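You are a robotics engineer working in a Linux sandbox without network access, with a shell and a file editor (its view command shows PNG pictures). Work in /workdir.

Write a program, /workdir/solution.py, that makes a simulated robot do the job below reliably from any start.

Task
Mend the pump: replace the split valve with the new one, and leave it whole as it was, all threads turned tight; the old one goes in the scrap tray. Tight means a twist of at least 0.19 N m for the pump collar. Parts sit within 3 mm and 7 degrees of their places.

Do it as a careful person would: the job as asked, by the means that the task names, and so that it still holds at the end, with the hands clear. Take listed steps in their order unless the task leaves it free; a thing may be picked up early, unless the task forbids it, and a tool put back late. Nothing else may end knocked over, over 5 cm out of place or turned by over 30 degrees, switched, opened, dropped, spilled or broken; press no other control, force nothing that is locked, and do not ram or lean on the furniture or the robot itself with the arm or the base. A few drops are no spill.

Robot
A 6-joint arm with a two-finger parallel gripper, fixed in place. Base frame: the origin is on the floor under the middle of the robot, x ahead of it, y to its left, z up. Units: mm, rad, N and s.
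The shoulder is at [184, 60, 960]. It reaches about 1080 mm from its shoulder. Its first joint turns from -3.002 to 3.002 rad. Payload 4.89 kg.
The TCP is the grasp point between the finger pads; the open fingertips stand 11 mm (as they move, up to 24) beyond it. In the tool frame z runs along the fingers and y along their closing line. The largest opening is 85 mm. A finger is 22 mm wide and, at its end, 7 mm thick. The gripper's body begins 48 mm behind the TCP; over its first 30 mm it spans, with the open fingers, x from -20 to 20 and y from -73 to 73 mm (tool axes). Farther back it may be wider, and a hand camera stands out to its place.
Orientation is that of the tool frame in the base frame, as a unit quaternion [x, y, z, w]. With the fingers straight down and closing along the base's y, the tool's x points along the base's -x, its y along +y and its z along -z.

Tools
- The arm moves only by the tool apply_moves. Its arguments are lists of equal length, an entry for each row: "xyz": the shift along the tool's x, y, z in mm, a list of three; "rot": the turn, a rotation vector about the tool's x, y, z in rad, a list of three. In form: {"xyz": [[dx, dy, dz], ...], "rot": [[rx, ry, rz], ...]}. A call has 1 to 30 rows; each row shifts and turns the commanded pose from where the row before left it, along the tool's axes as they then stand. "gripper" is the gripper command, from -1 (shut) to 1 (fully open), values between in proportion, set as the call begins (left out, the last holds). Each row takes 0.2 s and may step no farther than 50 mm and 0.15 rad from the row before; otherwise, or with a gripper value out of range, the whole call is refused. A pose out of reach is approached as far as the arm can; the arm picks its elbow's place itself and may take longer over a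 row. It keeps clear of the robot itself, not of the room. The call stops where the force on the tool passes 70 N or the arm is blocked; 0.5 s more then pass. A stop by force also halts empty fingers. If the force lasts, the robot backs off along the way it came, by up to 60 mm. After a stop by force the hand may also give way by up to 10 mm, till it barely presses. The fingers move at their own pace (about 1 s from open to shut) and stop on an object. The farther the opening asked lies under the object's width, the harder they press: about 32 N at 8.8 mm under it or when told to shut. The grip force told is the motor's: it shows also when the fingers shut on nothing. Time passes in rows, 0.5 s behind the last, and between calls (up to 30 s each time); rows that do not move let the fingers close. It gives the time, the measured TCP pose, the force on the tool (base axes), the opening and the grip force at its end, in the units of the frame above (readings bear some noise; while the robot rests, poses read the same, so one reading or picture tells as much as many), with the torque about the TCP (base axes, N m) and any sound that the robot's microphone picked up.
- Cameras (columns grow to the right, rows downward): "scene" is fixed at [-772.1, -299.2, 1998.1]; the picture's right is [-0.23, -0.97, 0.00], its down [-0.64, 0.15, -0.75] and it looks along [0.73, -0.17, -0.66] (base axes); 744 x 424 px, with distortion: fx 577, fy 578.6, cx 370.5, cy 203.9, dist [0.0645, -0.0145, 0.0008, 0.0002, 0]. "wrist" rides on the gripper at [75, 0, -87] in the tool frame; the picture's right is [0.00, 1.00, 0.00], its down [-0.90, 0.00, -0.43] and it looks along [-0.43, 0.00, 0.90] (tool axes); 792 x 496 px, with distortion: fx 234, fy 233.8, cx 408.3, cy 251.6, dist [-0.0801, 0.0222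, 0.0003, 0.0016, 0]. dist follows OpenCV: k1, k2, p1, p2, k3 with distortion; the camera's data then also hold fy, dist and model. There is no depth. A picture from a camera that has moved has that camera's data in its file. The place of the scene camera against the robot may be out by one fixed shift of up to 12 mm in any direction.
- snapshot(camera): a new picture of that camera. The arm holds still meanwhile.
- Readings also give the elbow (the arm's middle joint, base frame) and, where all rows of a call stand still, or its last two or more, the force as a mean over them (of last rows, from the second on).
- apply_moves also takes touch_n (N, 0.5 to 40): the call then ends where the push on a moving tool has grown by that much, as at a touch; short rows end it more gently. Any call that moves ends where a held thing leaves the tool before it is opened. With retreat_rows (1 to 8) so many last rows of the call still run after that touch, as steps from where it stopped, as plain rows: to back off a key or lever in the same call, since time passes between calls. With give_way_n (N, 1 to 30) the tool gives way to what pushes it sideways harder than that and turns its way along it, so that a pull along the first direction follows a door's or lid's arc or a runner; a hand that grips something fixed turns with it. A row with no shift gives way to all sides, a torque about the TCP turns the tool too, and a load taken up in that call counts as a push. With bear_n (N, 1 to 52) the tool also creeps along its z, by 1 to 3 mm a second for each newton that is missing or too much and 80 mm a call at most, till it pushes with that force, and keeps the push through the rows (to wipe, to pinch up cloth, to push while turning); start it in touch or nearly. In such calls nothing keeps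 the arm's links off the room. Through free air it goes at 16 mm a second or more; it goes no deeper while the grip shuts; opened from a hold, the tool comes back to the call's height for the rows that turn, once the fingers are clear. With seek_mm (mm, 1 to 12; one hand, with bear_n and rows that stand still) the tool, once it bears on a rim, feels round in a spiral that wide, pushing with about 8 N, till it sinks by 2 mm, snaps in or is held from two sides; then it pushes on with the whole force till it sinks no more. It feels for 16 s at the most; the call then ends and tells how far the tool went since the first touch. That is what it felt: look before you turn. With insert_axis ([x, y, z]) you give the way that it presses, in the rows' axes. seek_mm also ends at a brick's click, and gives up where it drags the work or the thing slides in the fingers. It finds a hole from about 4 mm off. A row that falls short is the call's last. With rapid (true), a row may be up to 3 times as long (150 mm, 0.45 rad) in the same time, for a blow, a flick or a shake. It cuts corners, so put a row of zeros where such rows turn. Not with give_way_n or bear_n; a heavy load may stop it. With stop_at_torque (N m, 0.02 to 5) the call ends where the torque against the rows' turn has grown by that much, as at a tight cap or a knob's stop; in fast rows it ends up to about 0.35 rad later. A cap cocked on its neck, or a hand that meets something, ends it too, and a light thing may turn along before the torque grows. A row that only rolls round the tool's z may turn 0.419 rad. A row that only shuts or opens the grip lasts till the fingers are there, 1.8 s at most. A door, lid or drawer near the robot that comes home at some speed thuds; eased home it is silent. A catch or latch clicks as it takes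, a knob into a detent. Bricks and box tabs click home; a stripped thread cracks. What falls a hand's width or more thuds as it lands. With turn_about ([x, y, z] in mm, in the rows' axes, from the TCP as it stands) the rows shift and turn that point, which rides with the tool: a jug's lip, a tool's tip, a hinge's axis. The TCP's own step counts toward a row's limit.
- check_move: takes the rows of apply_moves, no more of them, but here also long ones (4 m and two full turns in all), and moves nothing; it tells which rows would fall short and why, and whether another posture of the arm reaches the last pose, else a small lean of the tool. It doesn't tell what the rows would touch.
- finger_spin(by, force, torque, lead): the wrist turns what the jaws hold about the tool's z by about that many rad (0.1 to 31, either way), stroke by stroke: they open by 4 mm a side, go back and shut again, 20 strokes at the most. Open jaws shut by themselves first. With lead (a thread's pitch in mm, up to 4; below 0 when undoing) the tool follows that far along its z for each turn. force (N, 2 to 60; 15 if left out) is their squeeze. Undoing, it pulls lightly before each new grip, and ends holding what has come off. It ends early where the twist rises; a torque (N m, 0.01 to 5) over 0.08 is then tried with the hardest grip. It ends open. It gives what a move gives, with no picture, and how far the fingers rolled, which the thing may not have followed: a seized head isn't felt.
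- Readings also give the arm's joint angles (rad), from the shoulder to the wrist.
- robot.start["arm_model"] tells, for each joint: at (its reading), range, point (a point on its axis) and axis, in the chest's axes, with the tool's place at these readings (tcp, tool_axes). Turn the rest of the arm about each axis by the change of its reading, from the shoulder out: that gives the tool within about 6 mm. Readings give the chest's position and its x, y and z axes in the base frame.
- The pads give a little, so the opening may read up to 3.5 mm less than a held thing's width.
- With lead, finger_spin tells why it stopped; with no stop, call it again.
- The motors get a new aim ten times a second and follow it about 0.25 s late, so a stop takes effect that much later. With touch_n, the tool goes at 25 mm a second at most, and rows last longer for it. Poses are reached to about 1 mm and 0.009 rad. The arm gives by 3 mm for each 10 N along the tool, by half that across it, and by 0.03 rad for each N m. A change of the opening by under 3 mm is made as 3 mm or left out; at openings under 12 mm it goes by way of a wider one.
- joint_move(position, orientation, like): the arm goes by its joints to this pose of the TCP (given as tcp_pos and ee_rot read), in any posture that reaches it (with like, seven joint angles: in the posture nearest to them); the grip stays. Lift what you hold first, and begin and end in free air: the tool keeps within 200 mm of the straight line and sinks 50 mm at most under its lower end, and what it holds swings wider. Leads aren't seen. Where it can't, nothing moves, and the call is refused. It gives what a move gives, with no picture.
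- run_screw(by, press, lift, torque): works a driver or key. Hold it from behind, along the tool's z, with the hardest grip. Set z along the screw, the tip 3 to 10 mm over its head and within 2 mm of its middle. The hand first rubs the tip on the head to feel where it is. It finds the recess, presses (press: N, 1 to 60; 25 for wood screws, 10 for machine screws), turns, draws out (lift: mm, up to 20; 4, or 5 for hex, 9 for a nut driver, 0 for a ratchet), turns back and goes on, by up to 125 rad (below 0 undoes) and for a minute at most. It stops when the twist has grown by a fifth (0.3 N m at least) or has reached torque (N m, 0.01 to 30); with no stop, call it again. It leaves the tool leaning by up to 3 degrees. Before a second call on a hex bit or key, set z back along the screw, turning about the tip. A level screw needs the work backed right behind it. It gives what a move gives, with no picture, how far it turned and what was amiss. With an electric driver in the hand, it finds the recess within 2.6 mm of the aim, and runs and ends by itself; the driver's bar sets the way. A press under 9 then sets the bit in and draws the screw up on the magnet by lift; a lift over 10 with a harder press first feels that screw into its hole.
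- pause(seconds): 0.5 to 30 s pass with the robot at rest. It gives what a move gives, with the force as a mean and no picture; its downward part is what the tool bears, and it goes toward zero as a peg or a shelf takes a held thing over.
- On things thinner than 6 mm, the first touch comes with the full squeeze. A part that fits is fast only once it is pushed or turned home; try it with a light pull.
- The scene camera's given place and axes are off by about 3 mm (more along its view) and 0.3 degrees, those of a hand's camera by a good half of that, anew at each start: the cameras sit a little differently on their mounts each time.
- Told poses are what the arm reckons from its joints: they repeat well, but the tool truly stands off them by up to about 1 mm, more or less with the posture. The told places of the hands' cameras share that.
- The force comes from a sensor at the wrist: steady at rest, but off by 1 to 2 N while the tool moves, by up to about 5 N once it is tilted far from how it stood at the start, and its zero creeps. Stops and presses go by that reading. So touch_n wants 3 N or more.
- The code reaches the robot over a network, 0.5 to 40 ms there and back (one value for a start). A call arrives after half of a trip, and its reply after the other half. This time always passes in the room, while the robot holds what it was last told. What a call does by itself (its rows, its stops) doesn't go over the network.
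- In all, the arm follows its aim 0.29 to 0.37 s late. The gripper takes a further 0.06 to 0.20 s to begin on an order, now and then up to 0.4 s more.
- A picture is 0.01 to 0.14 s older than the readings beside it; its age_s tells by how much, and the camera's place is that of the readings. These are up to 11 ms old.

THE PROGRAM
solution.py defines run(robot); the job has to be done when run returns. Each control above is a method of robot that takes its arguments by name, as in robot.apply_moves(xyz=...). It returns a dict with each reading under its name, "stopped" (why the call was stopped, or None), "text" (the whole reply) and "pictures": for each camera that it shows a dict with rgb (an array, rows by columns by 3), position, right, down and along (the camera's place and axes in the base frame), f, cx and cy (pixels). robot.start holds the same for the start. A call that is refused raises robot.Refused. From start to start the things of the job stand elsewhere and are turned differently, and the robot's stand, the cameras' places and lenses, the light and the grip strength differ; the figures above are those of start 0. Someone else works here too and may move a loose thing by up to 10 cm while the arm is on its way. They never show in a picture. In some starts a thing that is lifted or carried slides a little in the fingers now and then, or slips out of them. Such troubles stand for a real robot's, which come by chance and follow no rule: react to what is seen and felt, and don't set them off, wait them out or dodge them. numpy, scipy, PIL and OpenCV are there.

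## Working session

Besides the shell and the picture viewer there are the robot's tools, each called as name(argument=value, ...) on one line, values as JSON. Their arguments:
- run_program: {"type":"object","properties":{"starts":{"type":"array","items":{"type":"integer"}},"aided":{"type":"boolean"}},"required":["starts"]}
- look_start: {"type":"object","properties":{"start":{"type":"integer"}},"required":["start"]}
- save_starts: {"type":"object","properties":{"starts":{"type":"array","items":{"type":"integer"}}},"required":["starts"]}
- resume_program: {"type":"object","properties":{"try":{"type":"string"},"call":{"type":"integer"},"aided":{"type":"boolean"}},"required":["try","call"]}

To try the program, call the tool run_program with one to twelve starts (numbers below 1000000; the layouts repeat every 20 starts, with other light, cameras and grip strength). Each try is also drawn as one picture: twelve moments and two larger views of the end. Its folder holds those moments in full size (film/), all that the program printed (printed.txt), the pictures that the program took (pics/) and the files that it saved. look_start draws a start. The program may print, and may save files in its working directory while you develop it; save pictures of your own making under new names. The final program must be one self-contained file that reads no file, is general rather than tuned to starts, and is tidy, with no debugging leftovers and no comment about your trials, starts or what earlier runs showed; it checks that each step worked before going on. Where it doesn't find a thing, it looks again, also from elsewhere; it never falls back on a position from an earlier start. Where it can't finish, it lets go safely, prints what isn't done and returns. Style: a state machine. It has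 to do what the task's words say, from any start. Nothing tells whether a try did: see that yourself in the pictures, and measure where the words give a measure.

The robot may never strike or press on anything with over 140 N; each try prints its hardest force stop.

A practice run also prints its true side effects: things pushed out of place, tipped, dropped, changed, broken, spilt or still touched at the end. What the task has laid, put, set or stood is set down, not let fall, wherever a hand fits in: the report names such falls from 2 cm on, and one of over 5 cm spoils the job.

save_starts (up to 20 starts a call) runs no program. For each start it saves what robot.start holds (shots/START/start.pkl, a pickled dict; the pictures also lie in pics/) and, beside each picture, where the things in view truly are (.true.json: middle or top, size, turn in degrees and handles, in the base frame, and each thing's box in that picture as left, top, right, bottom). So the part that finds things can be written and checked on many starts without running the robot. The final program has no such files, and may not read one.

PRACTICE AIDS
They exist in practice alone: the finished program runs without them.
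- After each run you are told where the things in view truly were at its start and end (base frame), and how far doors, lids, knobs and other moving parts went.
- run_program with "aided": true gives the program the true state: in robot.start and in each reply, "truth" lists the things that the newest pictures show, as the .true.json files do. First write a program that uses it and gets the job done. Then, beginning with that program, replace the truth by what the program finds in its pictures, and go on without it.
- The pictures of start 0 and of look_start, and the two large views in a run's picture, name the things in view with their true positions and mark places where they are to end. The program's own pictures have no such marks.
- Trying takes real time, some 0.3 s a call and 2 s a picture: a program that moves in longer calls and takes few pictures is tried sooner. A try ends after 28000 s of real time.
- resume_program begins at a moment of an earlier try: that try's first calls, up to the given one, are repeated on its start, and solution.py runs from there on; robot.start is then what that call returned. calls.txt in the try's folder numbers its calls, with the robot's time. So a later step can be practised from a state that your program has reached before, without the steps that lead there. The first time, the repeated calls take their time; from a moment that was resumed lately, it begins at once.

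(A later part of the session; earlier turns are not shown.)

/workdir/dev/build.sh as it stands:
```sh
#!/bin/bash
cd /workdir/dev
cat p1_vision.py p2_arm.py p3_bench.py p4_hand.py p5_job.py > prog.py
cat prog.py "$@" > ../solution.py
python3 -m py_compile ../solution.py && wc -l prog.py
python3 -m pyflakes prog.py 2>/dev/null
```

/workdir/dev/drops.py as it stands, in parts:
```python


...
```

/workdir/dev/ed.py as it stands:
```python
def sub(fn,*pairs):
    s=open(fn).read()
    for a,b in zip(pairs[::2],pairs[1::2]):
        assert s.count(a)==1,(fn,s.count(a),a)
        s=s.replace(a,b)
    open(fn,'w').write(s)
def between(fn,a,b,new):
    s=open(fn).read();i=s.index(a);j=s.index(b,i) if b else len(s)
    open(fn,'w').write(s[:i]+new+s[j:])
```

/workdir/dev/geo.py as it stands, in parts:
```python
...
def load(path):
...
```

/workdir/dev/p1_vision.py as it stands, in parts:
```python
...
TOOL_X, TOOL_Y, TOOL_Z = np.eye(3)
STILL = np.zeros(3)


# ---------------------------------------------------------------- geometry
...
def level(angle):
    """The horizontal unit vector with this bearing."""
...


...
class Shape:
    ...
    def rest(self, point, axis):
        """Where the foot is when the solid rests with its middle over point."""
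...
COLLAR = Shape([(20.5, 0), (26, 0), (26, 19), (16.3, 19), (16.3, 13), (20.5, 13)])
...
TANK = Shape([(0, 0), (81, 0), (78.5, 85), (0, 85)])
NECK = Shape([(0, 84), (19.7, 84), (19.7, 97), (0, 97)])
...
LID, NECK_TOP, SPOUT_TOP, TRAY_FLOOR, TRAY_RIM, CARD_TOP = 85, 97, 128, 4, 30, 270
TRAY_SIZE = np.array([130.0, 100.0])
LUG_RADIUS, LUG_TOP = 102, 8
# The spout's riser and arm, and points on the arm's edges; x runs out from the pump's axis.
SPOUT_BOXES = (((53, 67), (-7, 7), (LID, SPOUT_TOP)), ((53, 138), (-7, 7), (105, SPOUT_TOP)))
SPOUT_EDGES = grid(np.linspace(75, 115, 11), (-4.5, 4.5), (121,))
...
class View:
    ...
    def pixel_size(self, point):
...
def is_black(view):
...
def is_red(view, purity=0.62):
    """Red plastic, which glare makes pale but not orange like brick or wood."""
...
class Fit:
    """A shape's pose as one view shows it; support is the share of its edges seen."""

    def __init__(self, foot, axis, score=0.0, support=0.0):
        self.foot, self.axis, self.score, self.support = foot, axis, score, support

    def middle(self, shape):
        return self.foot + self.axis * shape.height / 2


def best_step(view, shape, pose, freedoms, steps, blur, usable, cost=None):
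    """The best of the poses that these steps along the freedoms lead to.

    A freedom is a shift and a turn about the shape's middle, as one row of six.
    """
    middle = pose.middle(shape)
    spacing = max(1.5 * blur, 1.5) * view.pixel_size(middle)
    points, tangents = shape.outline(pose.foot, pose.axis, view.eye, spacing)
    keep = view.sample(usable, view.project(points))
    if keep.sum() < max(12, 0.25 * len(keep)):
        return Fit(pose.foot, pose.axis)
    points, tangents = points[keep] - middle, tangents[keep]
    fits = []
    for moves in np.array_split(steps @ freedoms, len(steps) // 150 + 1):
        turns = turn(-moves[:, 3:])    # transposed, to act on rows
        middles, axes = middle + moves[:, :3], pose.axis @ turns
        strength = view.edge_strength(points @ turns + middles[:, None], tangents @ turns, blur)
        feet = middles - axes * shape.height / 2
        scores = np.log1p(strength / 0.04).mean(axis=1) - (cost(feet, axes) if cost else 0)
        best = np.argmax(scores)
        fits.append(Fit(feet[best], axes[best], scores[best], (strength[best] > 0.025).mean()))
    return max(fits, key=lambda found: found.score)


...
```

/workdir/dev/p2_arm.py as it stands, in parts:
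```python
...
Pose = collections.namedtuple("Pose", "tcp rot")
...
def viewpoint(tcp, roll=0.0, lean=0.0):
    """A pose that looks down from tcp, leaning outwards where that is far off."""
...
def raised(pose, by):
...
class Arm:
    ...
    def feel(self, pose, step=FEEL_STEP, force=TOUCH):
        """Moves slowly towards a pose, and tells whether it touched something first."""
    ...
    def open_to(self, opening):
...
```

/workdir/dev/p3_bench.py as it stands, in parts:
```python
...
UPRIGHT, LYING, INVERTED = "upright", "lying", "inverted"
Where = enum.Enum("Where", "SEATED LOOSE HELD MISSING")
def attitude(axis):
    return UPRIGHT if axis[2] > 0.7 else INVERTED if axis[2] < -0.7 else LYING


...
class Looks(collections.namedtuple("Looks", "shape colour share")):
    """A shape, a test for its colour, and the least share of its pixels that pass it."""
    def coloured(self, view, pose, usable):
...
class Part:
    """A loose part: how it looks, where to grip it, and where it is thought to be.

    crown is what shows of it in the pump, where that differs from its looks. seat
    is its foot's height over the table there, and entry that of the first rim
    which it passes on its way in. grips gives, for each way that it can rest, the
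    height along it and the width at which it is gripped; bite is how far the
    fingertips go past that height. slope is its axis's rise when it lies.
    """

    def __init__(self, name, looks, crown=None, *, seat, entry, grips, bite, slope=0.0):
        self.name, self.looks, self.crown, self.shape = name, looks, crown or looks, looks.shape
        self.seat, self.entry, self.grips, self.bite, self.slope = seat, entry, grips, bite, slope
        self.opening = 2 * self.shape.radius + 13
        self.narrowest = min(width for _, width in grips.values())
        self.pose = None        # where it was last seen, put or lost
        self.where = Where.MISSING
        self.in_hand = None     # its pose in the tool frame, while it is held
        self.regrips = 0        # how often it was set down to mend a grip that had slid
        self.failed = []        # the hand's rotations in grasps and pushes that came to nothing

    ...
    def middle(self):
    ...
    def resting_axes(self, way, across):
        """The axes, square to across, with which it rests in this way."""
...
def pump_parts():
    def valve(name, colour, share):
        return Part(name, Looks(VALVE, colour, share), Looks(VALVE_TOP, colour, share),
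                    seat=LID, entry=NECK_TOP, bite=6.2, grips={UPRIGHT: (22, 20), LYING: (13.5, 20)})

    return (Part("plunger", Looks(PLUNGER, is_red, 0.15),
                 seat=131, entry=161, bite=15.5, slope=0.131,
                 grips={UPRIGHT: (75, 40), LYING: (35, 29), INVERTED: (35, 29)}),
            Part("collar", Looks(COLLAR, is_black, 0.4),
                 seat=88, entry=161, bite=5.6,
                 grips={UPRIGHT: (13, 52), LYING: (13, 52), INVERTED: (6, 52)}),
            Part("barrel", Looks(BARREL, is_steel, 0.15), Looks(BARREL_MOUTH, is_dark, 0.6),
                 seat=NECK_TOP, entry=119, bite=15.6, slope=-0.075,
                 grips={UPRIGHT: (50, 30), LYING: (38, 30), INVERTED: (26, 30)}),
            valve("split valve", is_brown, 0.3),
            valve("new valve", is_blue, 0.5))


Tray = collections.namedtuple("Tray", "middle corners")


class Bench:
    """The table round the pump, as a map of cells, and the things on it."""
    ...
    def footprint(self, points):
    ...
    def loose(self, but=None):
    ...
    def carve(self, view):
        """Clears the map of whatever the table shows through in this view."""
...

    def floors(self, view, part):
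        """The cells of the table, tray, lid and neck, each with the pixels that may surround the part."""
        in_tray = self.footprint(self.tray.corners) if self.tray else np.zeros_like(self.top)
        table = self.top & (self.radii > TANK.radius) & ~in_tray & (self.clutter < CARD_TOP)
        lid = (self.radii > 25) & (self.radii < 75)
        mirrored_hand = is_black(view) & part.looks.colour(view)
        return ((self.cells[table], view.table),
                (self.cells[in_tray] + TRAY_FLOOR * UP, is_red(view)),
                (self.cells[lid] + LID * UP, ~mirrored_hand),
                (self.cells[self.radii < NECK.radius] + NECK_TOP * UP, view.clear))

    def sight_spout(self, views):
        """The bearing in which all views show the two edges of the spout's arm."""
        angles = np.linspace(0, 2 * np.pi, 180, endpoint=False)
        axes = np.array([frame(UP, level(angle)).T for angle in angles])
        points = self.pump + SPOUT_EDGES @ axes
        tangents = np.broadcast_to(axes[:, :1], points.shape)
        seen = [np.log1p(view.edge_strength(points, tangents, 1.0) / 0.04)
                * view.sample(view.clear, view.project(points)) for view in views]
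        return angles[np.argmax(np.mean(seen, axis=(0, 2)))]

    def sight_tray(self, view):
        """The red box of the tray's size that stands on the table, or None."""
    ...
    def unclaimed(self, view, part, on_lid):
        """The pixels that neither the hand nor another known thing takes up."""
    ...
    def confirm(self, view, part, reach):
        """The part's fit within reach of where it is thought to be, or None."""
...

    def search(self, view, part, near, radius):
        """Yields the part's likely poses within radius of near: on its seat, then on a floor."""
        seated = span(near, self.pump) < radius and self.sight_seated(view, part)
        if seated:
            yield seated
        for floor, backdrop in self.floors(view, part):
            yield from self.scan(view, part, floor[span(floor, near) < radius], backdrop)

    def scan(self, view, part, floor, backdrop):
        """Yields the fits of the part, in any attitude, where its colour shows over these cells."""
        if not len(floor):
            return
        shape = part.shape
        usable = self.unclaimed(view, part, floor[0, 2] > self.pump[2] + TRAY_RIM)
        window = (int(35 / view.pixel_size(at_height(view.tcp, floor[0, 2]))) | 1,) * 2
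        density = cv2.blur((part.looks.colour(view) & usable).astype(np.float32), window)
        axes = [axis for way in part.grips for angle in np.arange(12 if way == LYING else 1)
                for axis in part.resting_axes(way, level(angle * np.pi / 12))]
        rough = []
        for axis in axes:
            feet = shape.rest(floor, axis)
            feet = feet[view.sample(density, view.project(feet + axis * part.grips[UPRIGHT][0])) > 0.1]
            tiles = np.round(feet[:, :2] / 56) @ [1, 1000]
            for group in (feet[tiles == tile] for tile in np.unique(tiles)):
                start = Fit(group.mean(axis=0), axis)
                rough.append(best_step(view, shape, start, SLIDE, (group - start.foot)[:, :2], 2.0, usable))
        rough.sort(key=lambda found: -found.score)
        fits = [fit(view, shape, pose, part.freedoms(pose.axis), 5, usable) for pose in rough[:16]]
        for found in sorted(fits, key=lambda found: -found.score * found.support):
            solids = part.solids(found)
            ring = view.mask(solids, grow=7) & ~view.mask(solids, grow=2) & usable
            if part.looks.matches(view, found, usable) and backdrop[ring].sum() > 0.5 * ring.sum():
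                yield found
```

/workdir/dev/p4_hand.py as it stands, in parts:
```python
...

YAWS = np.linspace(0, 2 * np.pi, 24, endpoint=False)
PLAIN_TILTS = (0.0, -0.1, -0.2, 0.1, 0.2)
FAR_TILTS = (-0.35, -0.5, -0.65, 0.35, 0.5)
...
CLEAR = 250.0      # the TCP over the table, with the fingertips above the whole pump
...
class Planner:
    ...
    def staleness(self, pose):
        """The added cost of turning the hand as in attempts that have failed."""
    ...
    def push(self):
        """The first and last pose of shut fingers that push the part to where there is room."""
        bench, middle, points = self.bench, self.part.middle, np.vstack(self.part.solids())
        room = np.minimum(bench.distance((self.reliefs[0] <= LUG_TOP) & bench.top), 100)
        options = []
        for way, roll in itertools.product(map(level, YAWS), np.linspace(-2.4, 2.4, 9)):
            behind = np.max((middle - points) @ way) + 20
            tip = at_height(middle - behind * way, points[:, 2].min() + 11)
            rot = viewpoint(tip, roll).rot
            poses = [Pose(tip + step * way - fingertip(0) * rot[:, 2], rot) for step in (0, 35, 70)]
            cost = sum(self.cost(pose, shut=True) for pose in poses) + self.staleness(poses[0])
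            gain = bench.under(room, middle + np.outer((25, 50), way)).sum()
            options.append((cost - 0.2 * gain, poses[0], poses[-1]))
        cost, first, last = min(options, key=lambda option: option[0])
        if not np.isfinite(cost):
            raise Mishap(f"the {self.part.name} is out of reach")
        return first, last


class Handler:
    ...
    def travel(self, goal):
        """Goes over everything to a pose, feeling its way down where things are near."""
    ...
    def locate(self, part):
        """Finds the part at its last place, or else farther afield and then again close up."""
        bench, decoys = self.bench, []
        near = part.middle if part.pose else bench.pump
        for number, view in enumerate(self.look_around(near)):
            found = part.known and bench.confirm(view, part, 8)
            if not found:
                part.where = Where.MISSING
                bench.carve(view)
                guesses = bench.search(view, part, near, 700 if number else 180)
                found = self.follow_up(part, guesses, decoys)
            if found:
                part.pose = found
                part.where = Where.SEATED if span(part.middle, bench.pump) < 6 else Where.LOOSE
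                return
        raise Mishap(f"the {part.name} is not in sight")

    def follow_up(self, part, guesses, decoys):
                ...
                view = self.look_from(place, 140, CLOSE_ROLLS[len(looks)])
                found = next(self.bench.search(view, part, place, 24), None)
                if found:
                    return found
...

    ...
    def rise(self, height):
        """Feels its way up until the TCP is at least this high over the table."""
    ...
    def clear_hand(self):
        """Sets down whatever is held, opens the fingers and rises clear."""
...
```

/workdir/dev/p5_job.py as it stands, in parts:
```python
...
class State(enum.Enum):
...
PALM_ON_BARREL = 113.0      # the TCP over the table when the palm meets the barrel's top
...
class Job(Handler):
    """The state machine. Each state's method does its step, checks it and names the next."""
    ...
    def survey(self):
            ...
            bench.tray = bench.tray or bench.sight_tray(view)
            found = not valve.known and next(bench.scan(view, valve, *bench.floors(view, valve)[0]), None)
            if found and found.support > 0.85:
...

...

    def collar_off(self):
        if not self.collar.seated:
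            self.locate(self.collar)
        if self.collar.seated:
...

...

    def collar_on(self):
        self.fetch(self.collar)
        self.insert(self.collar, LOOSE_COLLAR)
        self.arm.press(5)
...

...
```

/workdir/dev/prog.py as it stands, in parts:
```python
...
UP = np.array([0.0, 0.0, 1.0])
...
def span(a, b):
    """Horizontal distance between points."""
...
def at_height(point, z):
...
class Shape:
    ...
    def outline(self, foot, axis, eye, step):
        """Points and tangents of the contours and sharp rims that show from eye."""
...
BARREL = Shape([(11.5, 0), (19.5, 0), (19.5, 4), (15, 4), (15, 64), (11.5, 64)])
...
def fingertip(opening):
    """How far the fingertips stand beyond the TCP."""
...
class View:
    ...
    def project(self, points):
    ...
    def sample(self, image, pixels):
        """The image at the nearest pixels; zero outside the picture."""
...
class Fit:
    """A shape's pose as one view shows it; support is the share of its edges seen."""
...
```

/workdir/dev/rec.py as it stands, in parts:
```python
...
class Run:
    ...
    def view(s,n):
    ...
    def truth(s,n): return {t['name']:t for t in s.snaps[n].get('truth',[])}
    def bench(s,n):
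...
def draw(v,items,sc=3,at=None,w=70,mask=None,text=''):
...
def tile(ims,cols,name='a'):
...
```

```bash
cd /workdir/dev; cat > t6.py <<'EOF'
from ed import *
sub('p3_bench.py',
'''    def search(self, view, part, near, radius):
''','''    def refresh(self, view):
        """Brings the map up to date, since a falling part may have knocked other things aside."""
        self.tray = self.sight_tray(view) or self.tray
        for part in self.loose():
            near = not part.seated and span(part.middle, view.tcp) < 200
            if near and not self.confirm(view, part, 6):
                found = next(self.search(view, part, part.middle, 120), None)
                if found and found.support > 0.85:
                    part.pose = found
        self.carve(view)

    def search(self, view, part, near, radius):
''')
sub('p4_hand.py',
'''                bench.carve(view)
                guesses =''','''                bench.refresh(view)
                guesses =''',
'''                found = next(self.bench.search(view, part, place, 24), None)
''','''                self.bench.refresh(view)
                found = next(self.bench.search(view, part, place, 24), None)
''',
'''            poses = [Pose(tip + step * way - fingertip(0) * rot[:, 2], rot) for step in (0, 35, 70)]
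            cost = sum(self.cost(pose, shut=True) for pose in poses) + self.staleness(poses[0])
''','''            poses = [Pose(tip + step * way - fingertip(0) * rot[:, 2], rot) for step in range(0, 71, 14)]
            cost = sum(self.cost(pose, shut=True) for pose in poses) / 2 + self.staleness(poses[0])
''')
sub('p5_job.py',
'''    def collar_off(self):
        if not self.collar.seated:
''','''    def level_collar(self):
        """Pushes a collar that was lost over the barrel off its top, where it may have caught."""
        pump = self.bench.pump
        if self.collar.where is Where.MISSING and span(self.collar.middle, pump) < 70:
            self.arm.open_to(85)
            self.travel(viewpoint(pump + CLEAR * UP, 0.8 * (self.attempts.total() % 3 - 1)))
            self.arm.feel(raised(self.arm.aim, PALM_ON_BARREL - CLEAR), step=5, force=8)
            self.rise(CLEAR)

    def collar_off(self):
        self.level_collar()
        if not self.collar.seated:
''','''    def collar_on(self):
''','''    def collar_on(self):
        self.level_collar()
''')
EOF
python3 t6.py; ./build.sh harness.py; grep -n -E '^ ?4[5-9]' ../runs/025_start42/calls.txt | cut -c1-150; cat harness.py | grep -n resume
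```

```text
1623 prog.py
45:45 191.3 s apply_moves
46:46 192.8 s apply_moves
47:47 194.6 s apply_moves
48:48 196.5 s apply_moves
49:49 199.1 s apply_moves
```

```bash
cd /workdir/dev; cat > mkresume.py <<'EOF'
# usage: mkresume.py RUN CALL STATE 'python lines run on job'
import sys,base64,zlib
from rec import *
R=Run(sys.argv[1]); call=int(sys.argv[2]); n=max(k for k in R.states if k<=call)
m=dict(np.load(R.dir+'/map.npz'))
blob=base64.b64encode(zlib.compress(pickle.dumps((R.states[n],m)))).decode()
open('resume.py','w').write(f'''
import base64 as _b, zlib as _z
(_st,_ps),_m=_pk.loads(_z.decompress(_b.b64decode("{blob}")))
def _pp(s): s.bench.pump=at_height(s.bench.pump,s.felt_height)
Job.place_pump=_pp
def _fp(job):
    b=job.bench=Bench(_st['pump'],job.parts); b.spout=_st['spout']; b.tray=Tray(*_st['tray']); job.camera_shift=_st['shift']
    b.filled,b.top,b.clutter=_m['filled'],_m['top'],_m['clutter']
    for p in job.parts:
        w,_,q=_ps[p.name][:3]; p.where=Where[w]; p.pose=q and Fit(*q)
    {sys.argv[4]}
    job.clear_hand()
    return State.{sys.argv[3]}
Job.find_pump=_fp
''')
print({k:(v[0],v[2][0].round()) for k,v in R.states[n][1].items()})
EOF
python3 mkresume.py 025_start42 48 COLLAR_OFF 'job.collar.where=Where.MISSING; job.collar.pose=Fit(np.array([540,-519,918.]),UP); job.plunger.where=Where.LOOSE; job.bench.pump[2]=739.7' && ./build.sh harness.py resume.py
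```

```text
{'plunger': ('LOOSE', array([ 437., -655.,  737.])), 'collar': ('SEATED', array([ 570., -495.,  825.])), 'barrel': ('SEATED', array([ 570., -495.,  834.])), 'split valve': ('SEATED', array([ 570., -495.,  822.])), 'new valve': ('LOOSE', array([ 671., -434.,  737.]))}
1623 prog.py
```

resume_program(try="025_start42", call=48, aided=true)

```text
start 42: the program ran to its end; ended at 1223 s after 335 calls; force stops 0; side effects: spump collar on the floor; picture: runs/026_start42/film.png
truly, at the start (base frame, mm): new valve middle [671.0, -433.0, 757.0], turned 38.0 degrees; pump barrel middle [570.0, -495.0, 869.0], turned 180.0 degrees; pump plunger middle [570.0, -495.0, 904.0], turned 180.0 degrees; pump collar middle [570.0, -495.0, 838.0], turned 180.0 degrees; plunger top middle [570.0, -495.0, 939.0], turned 180.0 degrees; spump scrap top [395.0, -472.0, 744.0], turned -179.0 degrees
truly, at the end (base frame, mm): new valve middle [671.0, -433.0, 757.0], turned 38.0 degrees; pump barrel middle [572.0, -495.0, 869.0], turned 179.0 degrees; pump plunger middle [437.0, -655.0, 773.0], turned 165.0 degrees; plunger top middle [437.0, -655.0, 808.0], turned 165.0 degrees; spump scrap top [395.0, -472.0, 744.0], turned -179.0 degrees
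Trying to unscrew the collar: the collar is not where it was.
Trying to unscrew the collar: the collar is not in sight.
Trying to unscrew the collar: the collar is not in sight.
Trying to unscrew the collar: the collar is not in sight.
Trying to unscrew the collar: the collar is not in sight.
Trying to unscrew the collar: the collar is not in sight.
Trying to unscrew the collar: the collar is not in sight.
Trying to unscrew the collar: the collar is not in sight.
Trying to unscrew the collar: the collar is not in sight.
Not done: unscrew the collar; lift the barrel off; put the split valve in the scrap tray; fit the new valve; put the barrel back; put the collar back; tighten the collar; put the plunger back; check the finished work.
calls 335 clock 1223.4
```

```bash
cd /workdir/dev; head -40 ../runs/026_start42/log.txt | cut -c1-150; cat > t5.py <<'EOF'
from rec import *
R=Run('026_start42'); ims=[]
fs=sorted(glob.glob(R.dir+'/pics/*_wrist.png')); print(len(fs),len(R.snaps))
for f in fs[-len(R.snaps):][:6]:
    ims.append(cv2.resize(cv2.imread(f),None,fx=.5,fy=.5))
tile(ims,3)
for n in sorted(R.snaps)[:8]: print(n,[(k,t.get('centre'),t.get('tilt')) for k,t in R.truth(n).items() if 'collar' in k])
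EOF
python3 t5.py
```

```text
 1 t199 apply 10 {'touch_n': 15} (539.5 -518.7 989.7) j-2.23 F(0 0 0) Tz-0.02 op64.8 0.0
S COLLAR_OFF
 2 t200 apply 1 {'gripper': 1.0} (539.5 -518.7 989.7) j-2.23 F(1 0 0) Tz-0.02 op84.7 0.1
 3 t206 apply 26  (570.0 -495.9 989.8) j0.80 F(1 0 1) Tz0.00 op84.7 0.1
 4 t212 apply 29 {'touch_n': 8} (569.8 -495.6 868.6) j0.80 F(1 0 1) Tz0.00 op84.7 0.1 stopped in row 27: touch
 5 t218 apply 26 {'touch_n': 15} (569.8 -495.3 987.8) j0.80 F(0 0 -0) Tz0.01 op84.7 0.1
 6 t220 apply 9  (540.1 -519.2 988.3) j0.00 F(1 0 0) Tz0.00 op84.7 0.1
 7 t222 apply 3  (540.4 -519.3 927.1) j0.00 F(1 1 2) Tz0.01 op85.0 0.7
V tray (391.8 -471.3 739.7) [395.0, -472.0, 744.0]
V confirm @8 plunger OK (435.1 -654.6 737.0) ax(0.00 -0.00 1.00) sc1.62 su0.84 col0.57 err(-1.8 0.4 -3.0) truetilt 0 0.1s
V confirm @8 new valve OK (671.7 -432.0 737.0) ax(0.00 0.00 1.00) sc2.23 su1.00 col0.76 err(0.7 1.0 -3.0) truetilt 0 0.0s
V search @8 collar OK (676.4 -576.4 758.7) ax(0.00 0.00 -1.00) sc1.25 su0.65 col0.87 err(110.4 -77.4 -143.8) truetilt 41 0.7s
 9 t225 apply 8  (677.0 -576.1 926.3) j0.60 F(0 0 -0) Tz0.00 op84.7 0.1
 10 t226 apply 3  (676.3 -576.7 880.3) j0.60 F(1 0 0) Tz0.00 op84.7 0.1
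V tray None [395.0, -472.0, 744.0]
V confirm @11 new valve OK (670.8 -431.4 737.0) ax(0.00 0.00 1.00) sc2.44 su1.00 col0.80 err(-0.2 1.6 -3.0) truetilt 0 0.1s
V search @11 collar NO None col0.00  0.0s
V search @11 collar OK (595.1 -533.0 850.7) ax(-0.19 0.98 0.00) sc1.83 su0.77 col0.98 err(26.3 -24.7 -42.3) truetilt 42 2.8s
 12 t231 apply 3  (676.3 -576.7 927.5) j0.60 F(1 0 0) Tz0.03 op84.7 0.0
 13 t232 apply 5  (593.1 -523.4 926.7) j0.60 F(1 0 0) Tz0.00 op84.7 0.1
V tray (391.8 -471.3 739.7) [395.0, -472.0, 744.0]
V confirm @14 new valve OK (671.6 -431.8 737.0) ax(0.00 0.00 1.00) sc2.34 su1.00 col0.77 err(0.6 1.2 -3.0) truetilt 0 0.1s
V search @14 collar OK (567.8 -516.9 855.7) ax(0.00 0.00 -1.00) sc1.06 su0.72 col1.00 err(0.8 -17.9 -46.8) truetilt 42 2.1s
 15 t236 apply 7  (567.5 -517.2 926.7) j-0.00 F(1 0 -0) Tz0.02 op84.7 0.0
V confirm @16 collar NO (575.3 -520.6 855.7) ax(0.00 0.00 -1.00) sc0.94 su0.57 col0.98 err(8.3 -21.6 -46.8) truetilt 42 0.1s
V tray (393.8 -471.3 739.7) [395.0, -472.0, 744.0]
V confirm @16 plunger OK (434.8 -655.1 737.0) ax(0.00 -0.00 1.00) sc1.69 su0.88 col0.57 err(-2.1 -0.1 -3.0) truetilt 0 0.0s
V confirm @16 new valve OK (671.0 -432.4 737.0) ax(0.00 0.00 1.00) sc2.42 su1.00 col0.81 err(0.0 0.6 -3.0) truetilt 0 0.0s
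V search @16 collar OK (586.0 -513.4 850.7) ax(0.27 -0.96 0.00) sc1.38 su0.70 col0.96 err(21.6 -23.5 -42.3) truetilt 42 4.4s
 17 t243 apply 7  (588.2 -522.7 926.7) j0.60 F(0 1 0) Tz0.00 op84.7 0.1
V tray (393.8 -471.3 739.7) [395.0, -472.0, 744.0]
V confirm @18 new valve OK (671.9 -431.9 737.0) ax(0.00 0.00 1.00) sc2.37 su1.00 col0.79 err(0.9 1.1 -3.0) truetilt 0 0.1s
V search @18 collar OK (569.8 -517.8 855.7) ax(0.00 0.00 -1.00) sc1.04 su0.71 col1.00 err(2.8 -18.8 -46.8) truetilt 42 1.8s
V rearrange 8.1 -0.78 lying 0.9s
 19 t248 apply 1 {'gripper': 0.53} (588.3 -522.7 926.9) j0.60 F(0 0 0) Tz0.01 op64.8 0.0
 20 t249 apply 2  (588.1 -522.9 936.0) j0.60 F(1 0 0) Tz-0.01 op64.8 0.1
 21 t251 apply 8  (569.5 -505.6 935.8) j0.60 F(1 1 0) Tz-0.13 op64.8 0.2
 22 t252 apply 2  (569.9 -506.0 928.0) j0.60 F(1 2 1) Tz-0.14 op64.8 0.1
 23 t254 apply 7 {'touch_n': 6} (569.5 -505.9 900.8) j0.60 F(1 1 1) Tz-0.10 op64.8 0.1
V confirm @24 collar NO (569.1 -520.6 855.7) ax(0.00 0.00 -1.00) sc0.32 su0.21 col0.02 err(2.1 -21.6 -46.8) truetilt 42 0.1s
105 105
8 [('pump collar', [566.0, -499.0, 893.0], 41)]
11 [('pump collar', [567.0, -499.0, 893.0], 42)]
14 [('pump collar', [567.0, -499.0, 893.0], 42)]
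16 [('pump collar', [567.0, -499.0, 893.0], 42)]
18 [('pump collar', [567.0, -499.0, 893.0], 42)]
24 [('pump collar', [567.0, -499.0, 893.0], 42)]
32 [('pump collar', [567.0, -499.0, 893.0], 42)]
34 [('pump collar', [567.0, -499.0, 893.0], 42)]
```

View /workdir/pics/a.png

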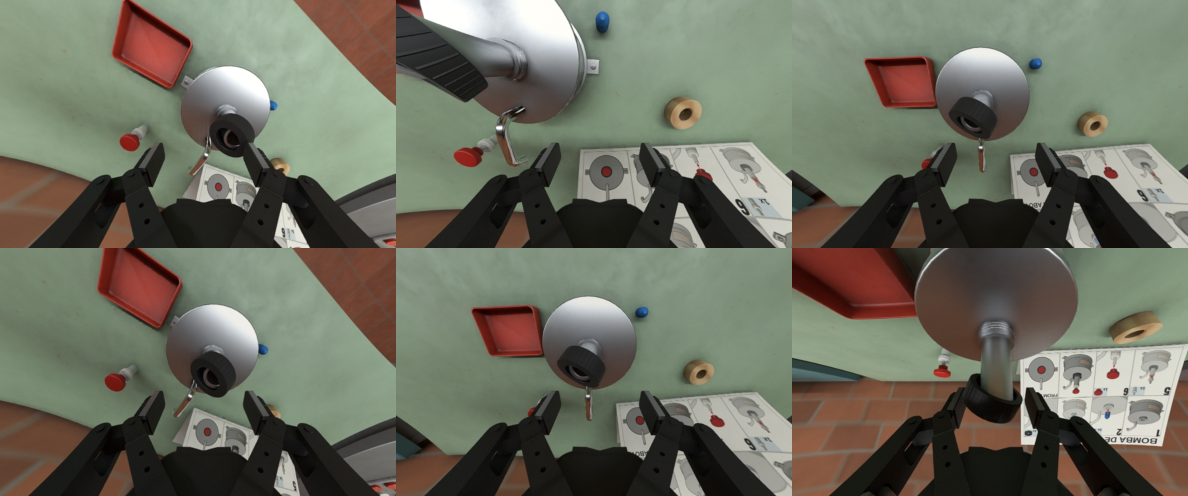

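```bash
cd /workdir/dev; cat > t6.py <<'EOF'
from ed import *
between('p5_job.py','    def level_collar(self):','    def collar_off(self):','')
sub('p5_job.py','''    def collar_off(self):
        self.level_collar()
''','''    def collar_off(self):
''','''    def collar_on(self):
        self.level_collar()
''','''    def collar_on(self):
''',
'''next(bench.scan(view, valve, *bench.floors(view, valve)[0]), None)''','''next(bench.scan(view, valve, bench.floors(view, valve)["table"]), None)''')
between('p3_bench.py','    def floors(self, view, part):','    def sight_spout','''    def floors(self, view, part):
        """The places where the part can come to rest, by name."""
        cells, radii = self.cells, self.radii
        in_tray = self.footprint(self.tray.corners) if self.tray else np.zeros_like(self.top)
        table = self.top & (radii > TANK.radius) & ~in_tray & (self.clutter < CARD_TOP)
        mirrored_hand = is_black(view) & part.looks.colour(view)
        axes = [axis for way in part.grips for yaw in YAWS[:12 if way == LYING else 1]
                for axis in part.resting_axes(way, level(yaw))]
        aslant = [np.sin(HANG_TILT) * level(yaw) + np.cos(HANG_TILT) * UP for yaw in YAWS]
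        return {"barrel": Floor(cells[radii < 9] + HANG_LOW * UP, view.clear, aslant * part.hangs),
                "table": Floor(cells[table], view.table, axes),
                "tray": Floor(cells[in_tray] + TRAY_FLOOR * UP, is_red(view), axes),
                "lid": Floor(cells[(radii > 25) & (radii < 75)] + LID * UP, ~mirrored_hand, axes),
                "neck": Floor(cells[radii < NECK.radius] + NECK_TOP * UP, view.clear, axes)}

''')
between('p3_bench.py','        for floor, backdrop in self.floors(view, part):','            feet = shape.rest(floor, axis)','''        for floor in self.floors(view, part).values():
            cells = floor.cells[span(floor.cells, near) < radius]
            if len(cells) and floor.axes:
                yield from self.scan(view, part, floor._replace(cells=cells))

    def scan(self, view, part, floor):
        """Yields the fits of the part, in any attitude, where its colour shows over a floor."""
        shape, z = part.shape, floor.cells[:, 2].max(initial=self.pump[2])
        usable = self.unclaimed(view, part, z > self.pump[2] + TRAY_RIM)
        window = (int(35 / view.pixel_size(at_height(view.tcp, z))) | 1,) * 2
        density = cv2.blur((part.looks.colour(view) & usable).astype(np.float32), window)
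        rough = []
        for axis in floor.axes:
''')
sub('p3_bench.py','shape.rest(floor, axis)','shape.rest(floor.cells, axis)',
'and backdrop[ring].sum()','and floor.backdrop[ring].sum()',
'''Tray = collections.namedtuple("Tray", "middle corners")
''','''Tray = collections.namedtuple("Tray", "middle corners")
# Points on which a part may rest, the pixels that may surround it, and the axes it may have.
Floor = collections.namedtuple("Floor", "cells backdrop axes")
''',
'axis[2] > 0.7 else INVERTED if axis[2] < -0.7','axis[2] > 0.8 else INVERTED if axis[2] < -0.8',
'''    fingertips go past that height. slope is its axis's rise when it lies.
''','''    fingertips go past that height. slope is its axis's rise when it lies, and
    hangs tells whether it can catch on the top of the barrel.
''',
'''grips, bite, slope=0.0):''','''grips, bite, slope=0.0, hangs=False):''',
'''        self.seat, self.entry, self.grips, self.bite, self.slope = seat, entry, grips, bite, slope
''','''        self.seat, self.entry, self.grips, self.bite = seat, entry, grips, bite
        self.slope, self.hangs = slope, hangs
''',
'entry=161, bite=5.6,','entry=161, bite=5.6, hangs=True,')
sub('p1_vision.py','''LUG_RADIUS, LUG_TOP = 102, 8
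''','''LUG_RADIUS, LUG_TOP = 102, 8
HANG_TILT, HANG_LOW = 0.73, 128.5    # the collar's tilt and lowest point, caught on the barrel's rim
''','''STILL = np.zeros(3)
''','''STILL = np.zeros(3)
YAWS = np.linspace(0, 2 * np.pi, 24, endpoint=False)
''')
sub('p4_hand.py','''YAWS = np.linspace(0, 2 * np.pi, 24, endpoint=False)
''','',
'''                part.pose = found
                part.where = Where.SEATED if span(part.middle, bench.pump) < 6 else Where.LOOSE
''','''                part.pose = found
                seated = attitude(found.axis) == UPRIGHT and span(found.foot, bench.pump) < 6
                part.where = Where.SEATED if seated else Where.LOOSE
''')
EOF
python3 t6.py; python3 mkresume.py 025_start42 48 COLLAR_OFF 'job.collar.where=Where.MISSING; job.collar.pose=Fit(np.array([540,-519,918.]),UP); job.plunger.where=Where.LOOSE; job.bench.pump[2]=739.7; job.plunger.pose.foot[2]=job.new_valve.pose.foot[2]=739.7'; ./build.sh harness.py resume.py;  cat > t5.py <<'EOF'
from rec import *
R=Run('025_start42')
for n in (52,54,59,62,64,66,68):
    b,P=R.bench(n); p=P['collar']; v=R.view(n); f=next(b.search(v,p,b.pump,100),None)
    print(n,f and (f.middle(COLLAR).round(1),f.axis.round(2),round(f.score,2),round(f.support,2)),R.truth(n)['pump collar']['centre'])
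EOF
python3 t5.py
```

```text
{'plunger': ('LOOSE', array([ 437., -655.,  737.])), 'collar': ('SEATED', array([ 570., -495.,  825.])), 'barrel': ('SEATED', array([ 570., -495.,  834.])), 'split valve': ('SEATED', array([ 570., -495.,  822.])), 'new valve': ('LOOSE', array([ 671., -434.,  737.]))}
1620 prog.py
52 (array([ 566.7, -498.6,  892.1]), array([-0.46, -0.49,  0.75]), np.float64(2.17), np.float64(1.0)) [566.0, -499.0, 893.0]
54 (array([ 565.7, -498.7,  892.1]), array([-0.45, -0.49,  0.75]), np.float64(1.89), np.float64(0.97)) [566.0, -499.0, 893.0]
59 (array([ 566.6, -498.5,  892.1]), array([-0.46, -0.48,  0.75]), np.float64(2.09), np.float64(0.93)) [566.0, -499.0, 893.0]
62 (array([ 565.9, -498.7,  892.1]), array([-0.46, -0.49,  0.75]), np.float64(2.93), np.float64(1.0)) [566.0, -499.0, 893.0]
64 (array([ 566.1, -499.2,  892.1]), array([-0.46, -0.48,  0.75]), np.float64(1.92), np.float64(0.98)) [566.0, -499.0, 893.0]
66 (array([ 566.2, -498.8,  892.1]), array([-0.46, -0.48,  0.75]), np.float64(2.1), np.float64(1.0)) [566.0, -499.0, 893.0]
68 (array([ 566. , -498.7,  892.1]), array([-0.45, -0.49,  0.75]), np.float64(1.82), np.float64(0.95)) [566.0, -499.0, 893.0]
```

resume_program(try="025_start42", call=48, aided=true)

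```text
start 42: the program ran to its end; ended at 586 s after 185 calls; force stops 0; side effects: none; picture: runs/027_start42/film.png
truly, at the start (base frame, mm): new valve middle [671.0, -433.0, 757.0], turned 38.0 degrees; pump barrel middle [570.0, -495.0, 869.0], turned 180.0 degrees; pump plunger middle [570.0, -495.0, 904.0], turned 180.0 degrees; pump collar middle [570.0, -495.0, 838.0], turned 180.0 degrees; plunger top middle [570.0, -495.0, 939.0], turned 180.0 degrees; spump scrap top [395.0, -472.0, 744.0], turned -179.0 degrees
truly, at the end (base frame, mm): pump barrel middle [570.0, -495.0, 869.0], turned 136.0 degrees; pump plunger middle [571.0, -496.0, 904.0], turned -180.0 degrees; pump collar middle [570.0, -495.0, 838.0], turned 23.0 degrees; plunger top middle [571.0, -496.0, 939.0], turned -180.0 degrees; split valve middle [394.0, -472.0, 761.0], turned 165.0 degrees; spump scrap top [395.0, -472.0, 744.0], turned -179.0 degrees; scrap tray middle [395.0, -472.0, 755.0], turned -179.0 degrees; plunger rest middle [840.0, -565.0, 754.0], turned -180.0 degrees; sauce pump leaflet middle [855.0, -748.0, 873.0], turned -174.0 degrees
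Trying to put the barrel back: the barrel is not where it was.
The pump is mended and the split valve is in the scrap tray.
calls 185 clock 585.8
```

```bash
cd /workdir/dev; grep -B3 "barrel slipped" ../runs/025_start59/log.txt | cut -c1-120; python3 mkresume.py 025_start59 189 BARREL_ON 'pass'; ./build.sh harness.py resume.py
```

```text
M DROP barrel (522.1 -520.9 935.4)
 184 t413 apply 1 {'gripper': -1.0} (522.2 -520.8 935.5) j0.09 F(-0 -1 0) Tz0.02 op0.0 32.1
 185 t415 apply 1 {'gripper': 0.22} (522.2 -520.8 935.5) j0.09 F(0 -0 -0) Tz0.02 op51.9 0.0
M BARREL_ON @185 the barrel slipped out of the fingers
{'plunger': ('LOOSE', array([ 438., -655.,  740.])), 'collar': ('LOOSE', array([ 318., -691.,  740.])), 'barrel': ('MISSING', array([ 523., -522.,  877.])), 'split valve': ('LOOSE', array([ 310., -447.,  744.])), 'new valve': ('SEATED', array([ 569., -495.,  826.]))}
1620 prog.py
```

resume_program(try="025_start59", call=186, aided=true)

```text
start 59: the program ran to its end; ended at 721 s after 125 calls; force stops 0; side effects: none; picture: runs/028_start59/film.png
truly, at the start (base frame, mm): new valve middle [799.0, -466.0, 757.0], turned -161.0 degrees; pump barrel middle [570.0, -495.0, 869.0], turned 180.0 degrees; pump plunger middle [570.0, -495.0, 904.0], turned 180.0 degrees; pump collar middle [570.0, -495.0, 838.0], turned 180.0 degrees; plunger top middle [570.0, -495.0, 939.0], turned 180.0 degrees; spump scrap top [313.0, -447.0, 744.0], turned 162.0 degrees; scrap tray middle [313.0, -447.0, 755.0], turned 162.0 degrees
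truly, at the end (base frame, mm): pump barrel middle [570.0, -495.0, 869.0], turned -165.0 degrees; pump plunger middle [569.0, -495.0, 904.0], turned -180.0 degrees; pump collar middle [570.0, -495.0, 838.0], turned 176.0 degrees; plunger top middle [569.0, -495.0, 939.0], turned -180.0 degrees; split valve middle [311.0, -447.0, 761.0], turned 165.0 degrees; spump scrap top [313.0, -447.0, 744.0], turned 162.0 degrees; scrap tray middle [313.0, -447.0, 755.0], turned 162.0 degrees; plunger rest middle [840.0, -565.0, 754.0], turned 180.0 degrees; sauce pump leaflet middle [835.0, -749.0, 873.0], turned 175.0 degrees
Trying to put the barrel back: the barrel is not where it was.
Trying to put the barrel back: the barrel is not where it was.
The pump is mended and the split valve is in the scrap tray.
calls 125 clock 721.5
```

```bash
cd /workdir/dev; grep -E '^(V|M)' ../runs/028_start59/log.txt | grep -v -E 'V tray|plunger|split' | awk '{k=$3$4} {if(k!=p)n=0; p=k; if(n++<1)print}' | cut -c1-140 | head -24; cat > t5.py <<'EOF'
from rec import *
R=Run('028_start59'); ims=[]
R.files=dict(zip(sorted(R.snaps),sorted(glob.glob(R.dir+'/pics/*_wrist.png'))[-len(R.snaps):]))
for n in [k for k in sorted(R.states) if 'pump barrel' in R.truth(k)][:10]:
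    b,P=R.bench(n); p=P['barrel']; t=R.truth(n)['pump barrel']; v=R.view(n)
    ims.append(draw(v,[(p.shape,p.pose)] if p.known else [],sc=1.2,at=t['centre'],w=100,text=str(n),mask=b.unclaimed(v,p,False)))
tile(ims,5)
EOF
python3 t5.py
```

```text
V search @3 barrel NO (371.7 -414.9 763.4) ax(-0.22 -0.97 -0.07) sc1.19 su0.70 col0.03 err(81.8 177.0 4.0) truetilt 94 5.9s
V search @6 barrel OK (310.5 -689.0 759.4) ax(-0.22 0.97 -0.07) sc1.26 su0.66 col0.58 err(20.4 -34.9 -0.0) truetilt 94 3.0s
V confirm @9 collar OK (317.6 -689.7 739.6) ax(-0.00 0.00 1.00) sc1.95 su0.94 col0.73 err(-1.4 1.3 0.1) truetilt 0 0.0s
V search @9 barrel OK (310.3 -685.2 759.4) ax(-0.20 0.98 -0.07) sc1.36 su0.70 col0.47 err(21.0 -30.9 -0.0) truetilt 94 1.2s
V rearrange 2.1 -0.61 upright 1.8s
V confirm @12 barrel NO (309.5 -681.3 759.4) ax(-0.10 0.99 -0.07) sc0.69 su0.44 col0.83 err(23.3 -26.5 -0.0) truetilt 94 0.2s
M BARREL_ON @12 the barrel is not where it was
V confirm @17 collar OK (316.9 -690.0 739.6) ax(-0.00 0.00 1.00) sc2.02 su0.96 col0.69 err(-2.1 1.0 0.1) truetilt 0 0.0s
V search @17 barrel OK (309.2 -685.8 759.4) ax(-0.15 0.99 -0.07) sc1.40 su0.68 col0.47 err(21.6 -31.2 -0.0) truetilt 94 1.4s
V confirm @20 collar OK (317.6 -689.5 739.6) ax(-0.00 0.00 1.00) sc1.94 su0.92 col0.72 err(-1.4 1.5 0.1) truetilt 0 0.0s
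V search @20 barrel OK (310.4 -685.1 759.4) ax(-0.21 0.98 -0.07) sc1.32 su0.70 col0.46 err(20.7 -30.9 -0.0) truetilt 94 1.1s
V rearrange 7.5 0.1 lying 1.6s
V confirm @23 barrel OK (309.9 -679.2 759.4) ax(-0.14 0.99 -0.07) sc1.11 su0.64 col0.56 err(22.5 -24.6 -0.0) truetilt 94 0.1s
V confirm @26 barrel NO (311.0 -681.4 759.4) ax(-0.13 0.99 -0.07) sc0.99 su0.57 col0.55 err(23.9 -29.8 -0.0) truetilt 94 0.2s
M BARREL_ON @26 the barrel is not where it was
V confirm @31 collar OK (316.8 -689.6 739.6) ax(-0.00 0.00 1.00) sc1.99 su0.95 col0.70 err(-2.2 1.4 0.1) truetilt 0 0.0s
V search @31 barrel OK (307.0 -676.3 759.4) ax(-0.09 0.99 -0.07) sc1.20 su0.62 col0.49 err(21.3 -24.5 -0.0) truetilt 94 1.7s
V confirm @34 collar OK (317.5 -690.3 739.6) ax(-0.00 0.00 1.00) sc1.92 su0.94 col0.77 err(-1.5 0.7 0.1) truetilt 0 0.0s
V search @34 barrel OK (250.3 -625.0 759.4) ax(1.00 -0.01 -0.07) sc1.10 su0.71 col0.86 err(-0.8 -5.2 -0.0) truetilt 94 1.2s
V rearrange 2.8 0.78 upright 2.3s
V confirm @37 barrel OK (250.7 -620.8 759.4) ax(1.00 0.01 -0.07) sc1.65 su0.89 col0.87 err(-0.4 -0.6 -0.0) truetilt 94 0.2s
V confirm @40 barrel OK (250.1 -620.5 759.4) ax(1.00 0.01 -0.07) sc1.48 su0.78 col0.90 err(-1.0 -0.1 -0.0) truetilt 94 0.2s
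V grip @46 barrel was (29.4 0.0 39.1) d (0.0 0.0 0.0) dtilt (0.0) prior err(-0.1 -0.2 -0.4) truetilt 0 now err(-0.1 -0.2 -0.4) truetilt 0
V confirm @50 barrel OK (231.6 -585.0 739.6) ax(0.00 0.00 1.00) sc1.71 su0.96 col0.29 err(-2.4 3.1 -0.4) truetilt 0 0.1s
```

View /workdir/pics/a.png

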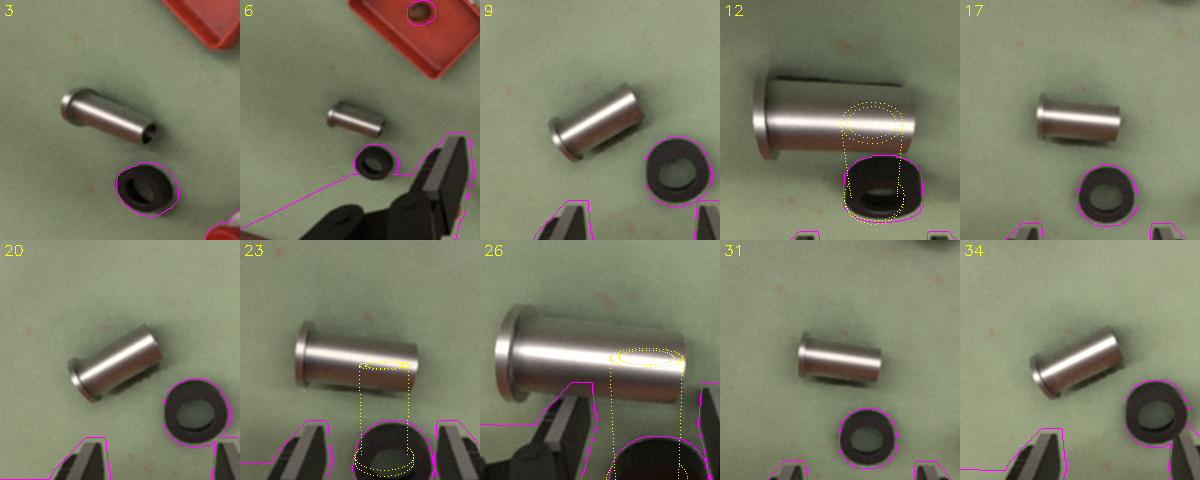

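```bash
cd /workdir/dev; cat > t5.py <<'EOF'
from rec import *
R=Run('028_start59')
R.files=dict(zip(sorted(R.snaps),sorted(glob.glob(R.dir+'/pics/*_wrist.png'))[-len(R.snaps):]))
L=[]
def m(s,v,f,u,least=1.0):
    pts,_=s.shape.outline(f.foot,f.axis,v.eye,2); L.append((f,v.sample(u,v.project(pts)).mean(),s.coloured(v,f,u))); return False
Looks.matches=m
for n in (3,6,9,17,20,31,34):
    b,P=R.bench(n); p=P['barrel']; t=R.truth(n)['pump barrel']; v=R.view(n); L.clear()
    list(b.search(v,p,np.array(t['centre']),180)); print(n)
    seen=[]
    for f,vis,col in sorted(L,key=lambda e:-e[0].score*e[0].support):
        e=np.linalg.norm(f.middle(BARREL)-t['centre'])
        if any(abs(e-s)<3 for s in seen) or (len(seen)>2 and e>10): continue
        seen.append(e); print(f'   err {e:.0f} ax {f.axis.round(1)} sc {f.score:.2f} su {f.support:.2f} vis {vis:.2f} col {col:.2f}')
EOF
python3 t5.py
```

```text
3
   err 4 ax [ 1.   0.  -0.1] sc 1.60 su 0.89 vis 1.00 col 0.78
   err 9 ax [ 1.  -0.1 -0.1] sc 1.03 su 0.62 vis 1.00 col 0.53
   err 0 ax [-1.  -0.1 -0.1] sc 0.96 su 0.66 vis 1.00 col 0.70
6
   err 40 ax [-0.2  1.  -0.1] sc 1.26 su 0.66 vis 0.58 col 0.58
   err 44 ax [-0.3  0.9 -0.1] sc 1.13 su 0.62 vis 0.53 col 0.55
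   err 7 ax [ 1.  -0.3 -0.1] sc 1.00 su 0.64 vis 1.00 col 0.67
9
   err 2 ax [ 1.   0.1 -0.1] sc 1.41 su 0.84 vis 1.00 col 0.82
   err 37 ax [-0.2  1.  -0.1] sc 1.36 su 0.70 vis 0.60 col 0.47
   err 7 ax [ 1.   0.1 -0.1] sc 1.19 su 0.71 vis 1.00 col 0.86
17
   err 38 ax [-0.1  1.  -0.1] sc 1.40 su 0.68 vis 0.60 col 0.47
   err 31 ax [-0.1  1.  -0.1] sc 1.27 su 0.60 vis 0.72 col 0.52
   err 8 ax [ 1.   0.1 -0.1] sc 1.03 su 0.63 vis 1.00 col 0.82
20
   err 165 ax [-0.7 -0.7 -0.1] sc 1.25 su 0.76 vis 0.54 col 0.06
   err 37 ax [-0.2  1.  -0.1] sc 1.32 su 0.69 vis 0.61 col 0.46
   err 6 ax [ 1.   0.  -0.1] sc 1.14 su 0.70 vis 1.00 col 0.86
31
   err 32 ax [-0.1  1.  -0.1] sc 1.20 su 0.62 vis 0.70 col 0.49
   err 151 ax [-0.3 -0.9 -0.1] sc 0.96 su 0.71 vis 0.72 col 0.07
   err 5 ax [ 1.   0.  -0.1] sc 0.98 su 0.62 vis 1.00 col 0.87
34
   err 1 ax [ 1.  -0.  -0.1] sc 1.34 su 0.82 vis 1.00 col 0.81
   err 5 ax [ 1.  -0.  -0.1] sc 1.10 su 0.71 vis 1.00 col 0.86
   err 164 ax [-0.6 -0.8 -0.1] sc 1.02 su 0.64 vis 0.48 col 0.04
```

```bash
cd /workdir/dev; cat > t6.py <<'EOF'
from ed import *
sub('p1_vision.py','''    """A shape's pose as one view shows it; support is the share of its edges seen."""

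    def __init__(self, foot, axis, score=0.0, support=0.0):
        self.foot, self.axis, self.score, self.support = foot, axis, score, support
''','''    """A shape's pose as one view shows it.

    shown is the share of its outline that is in view, support the share of that
    on which the picture has an edge, and score the strength of those edges.
    """

    def __init__(self, foot, axis, score=0.0, support=0.0, shown=0.0):
        self.foot, self.axis = foot, axis
        self.score, self.support, self.shown = score, support, shown
''','''        fits.append(Fit(feet[best], axes[best], scores[best], (strength[best] > 0.025).mean()))
''','''        support = (strength[best] > 0.025).mean()
        fits.append(Fit(feet[best], axes[best], scores[best], support, keep.mean()))
''')
sub('p3_bench.py','-found.score * found.support)','-found.score * found.support * found.shown)',
'rough.sort(key=lambda found: -found.score)','rough.sort(key=lambda found: -found.score * np.sqrt(found.shown))')
sub('p4_hand.py','search(view, part, place, 24)','search(view, part, place, 45)')
EOF
python3 t6.py; ./build.sh harness.py drops.py
```

```text
1626 prog.py
```

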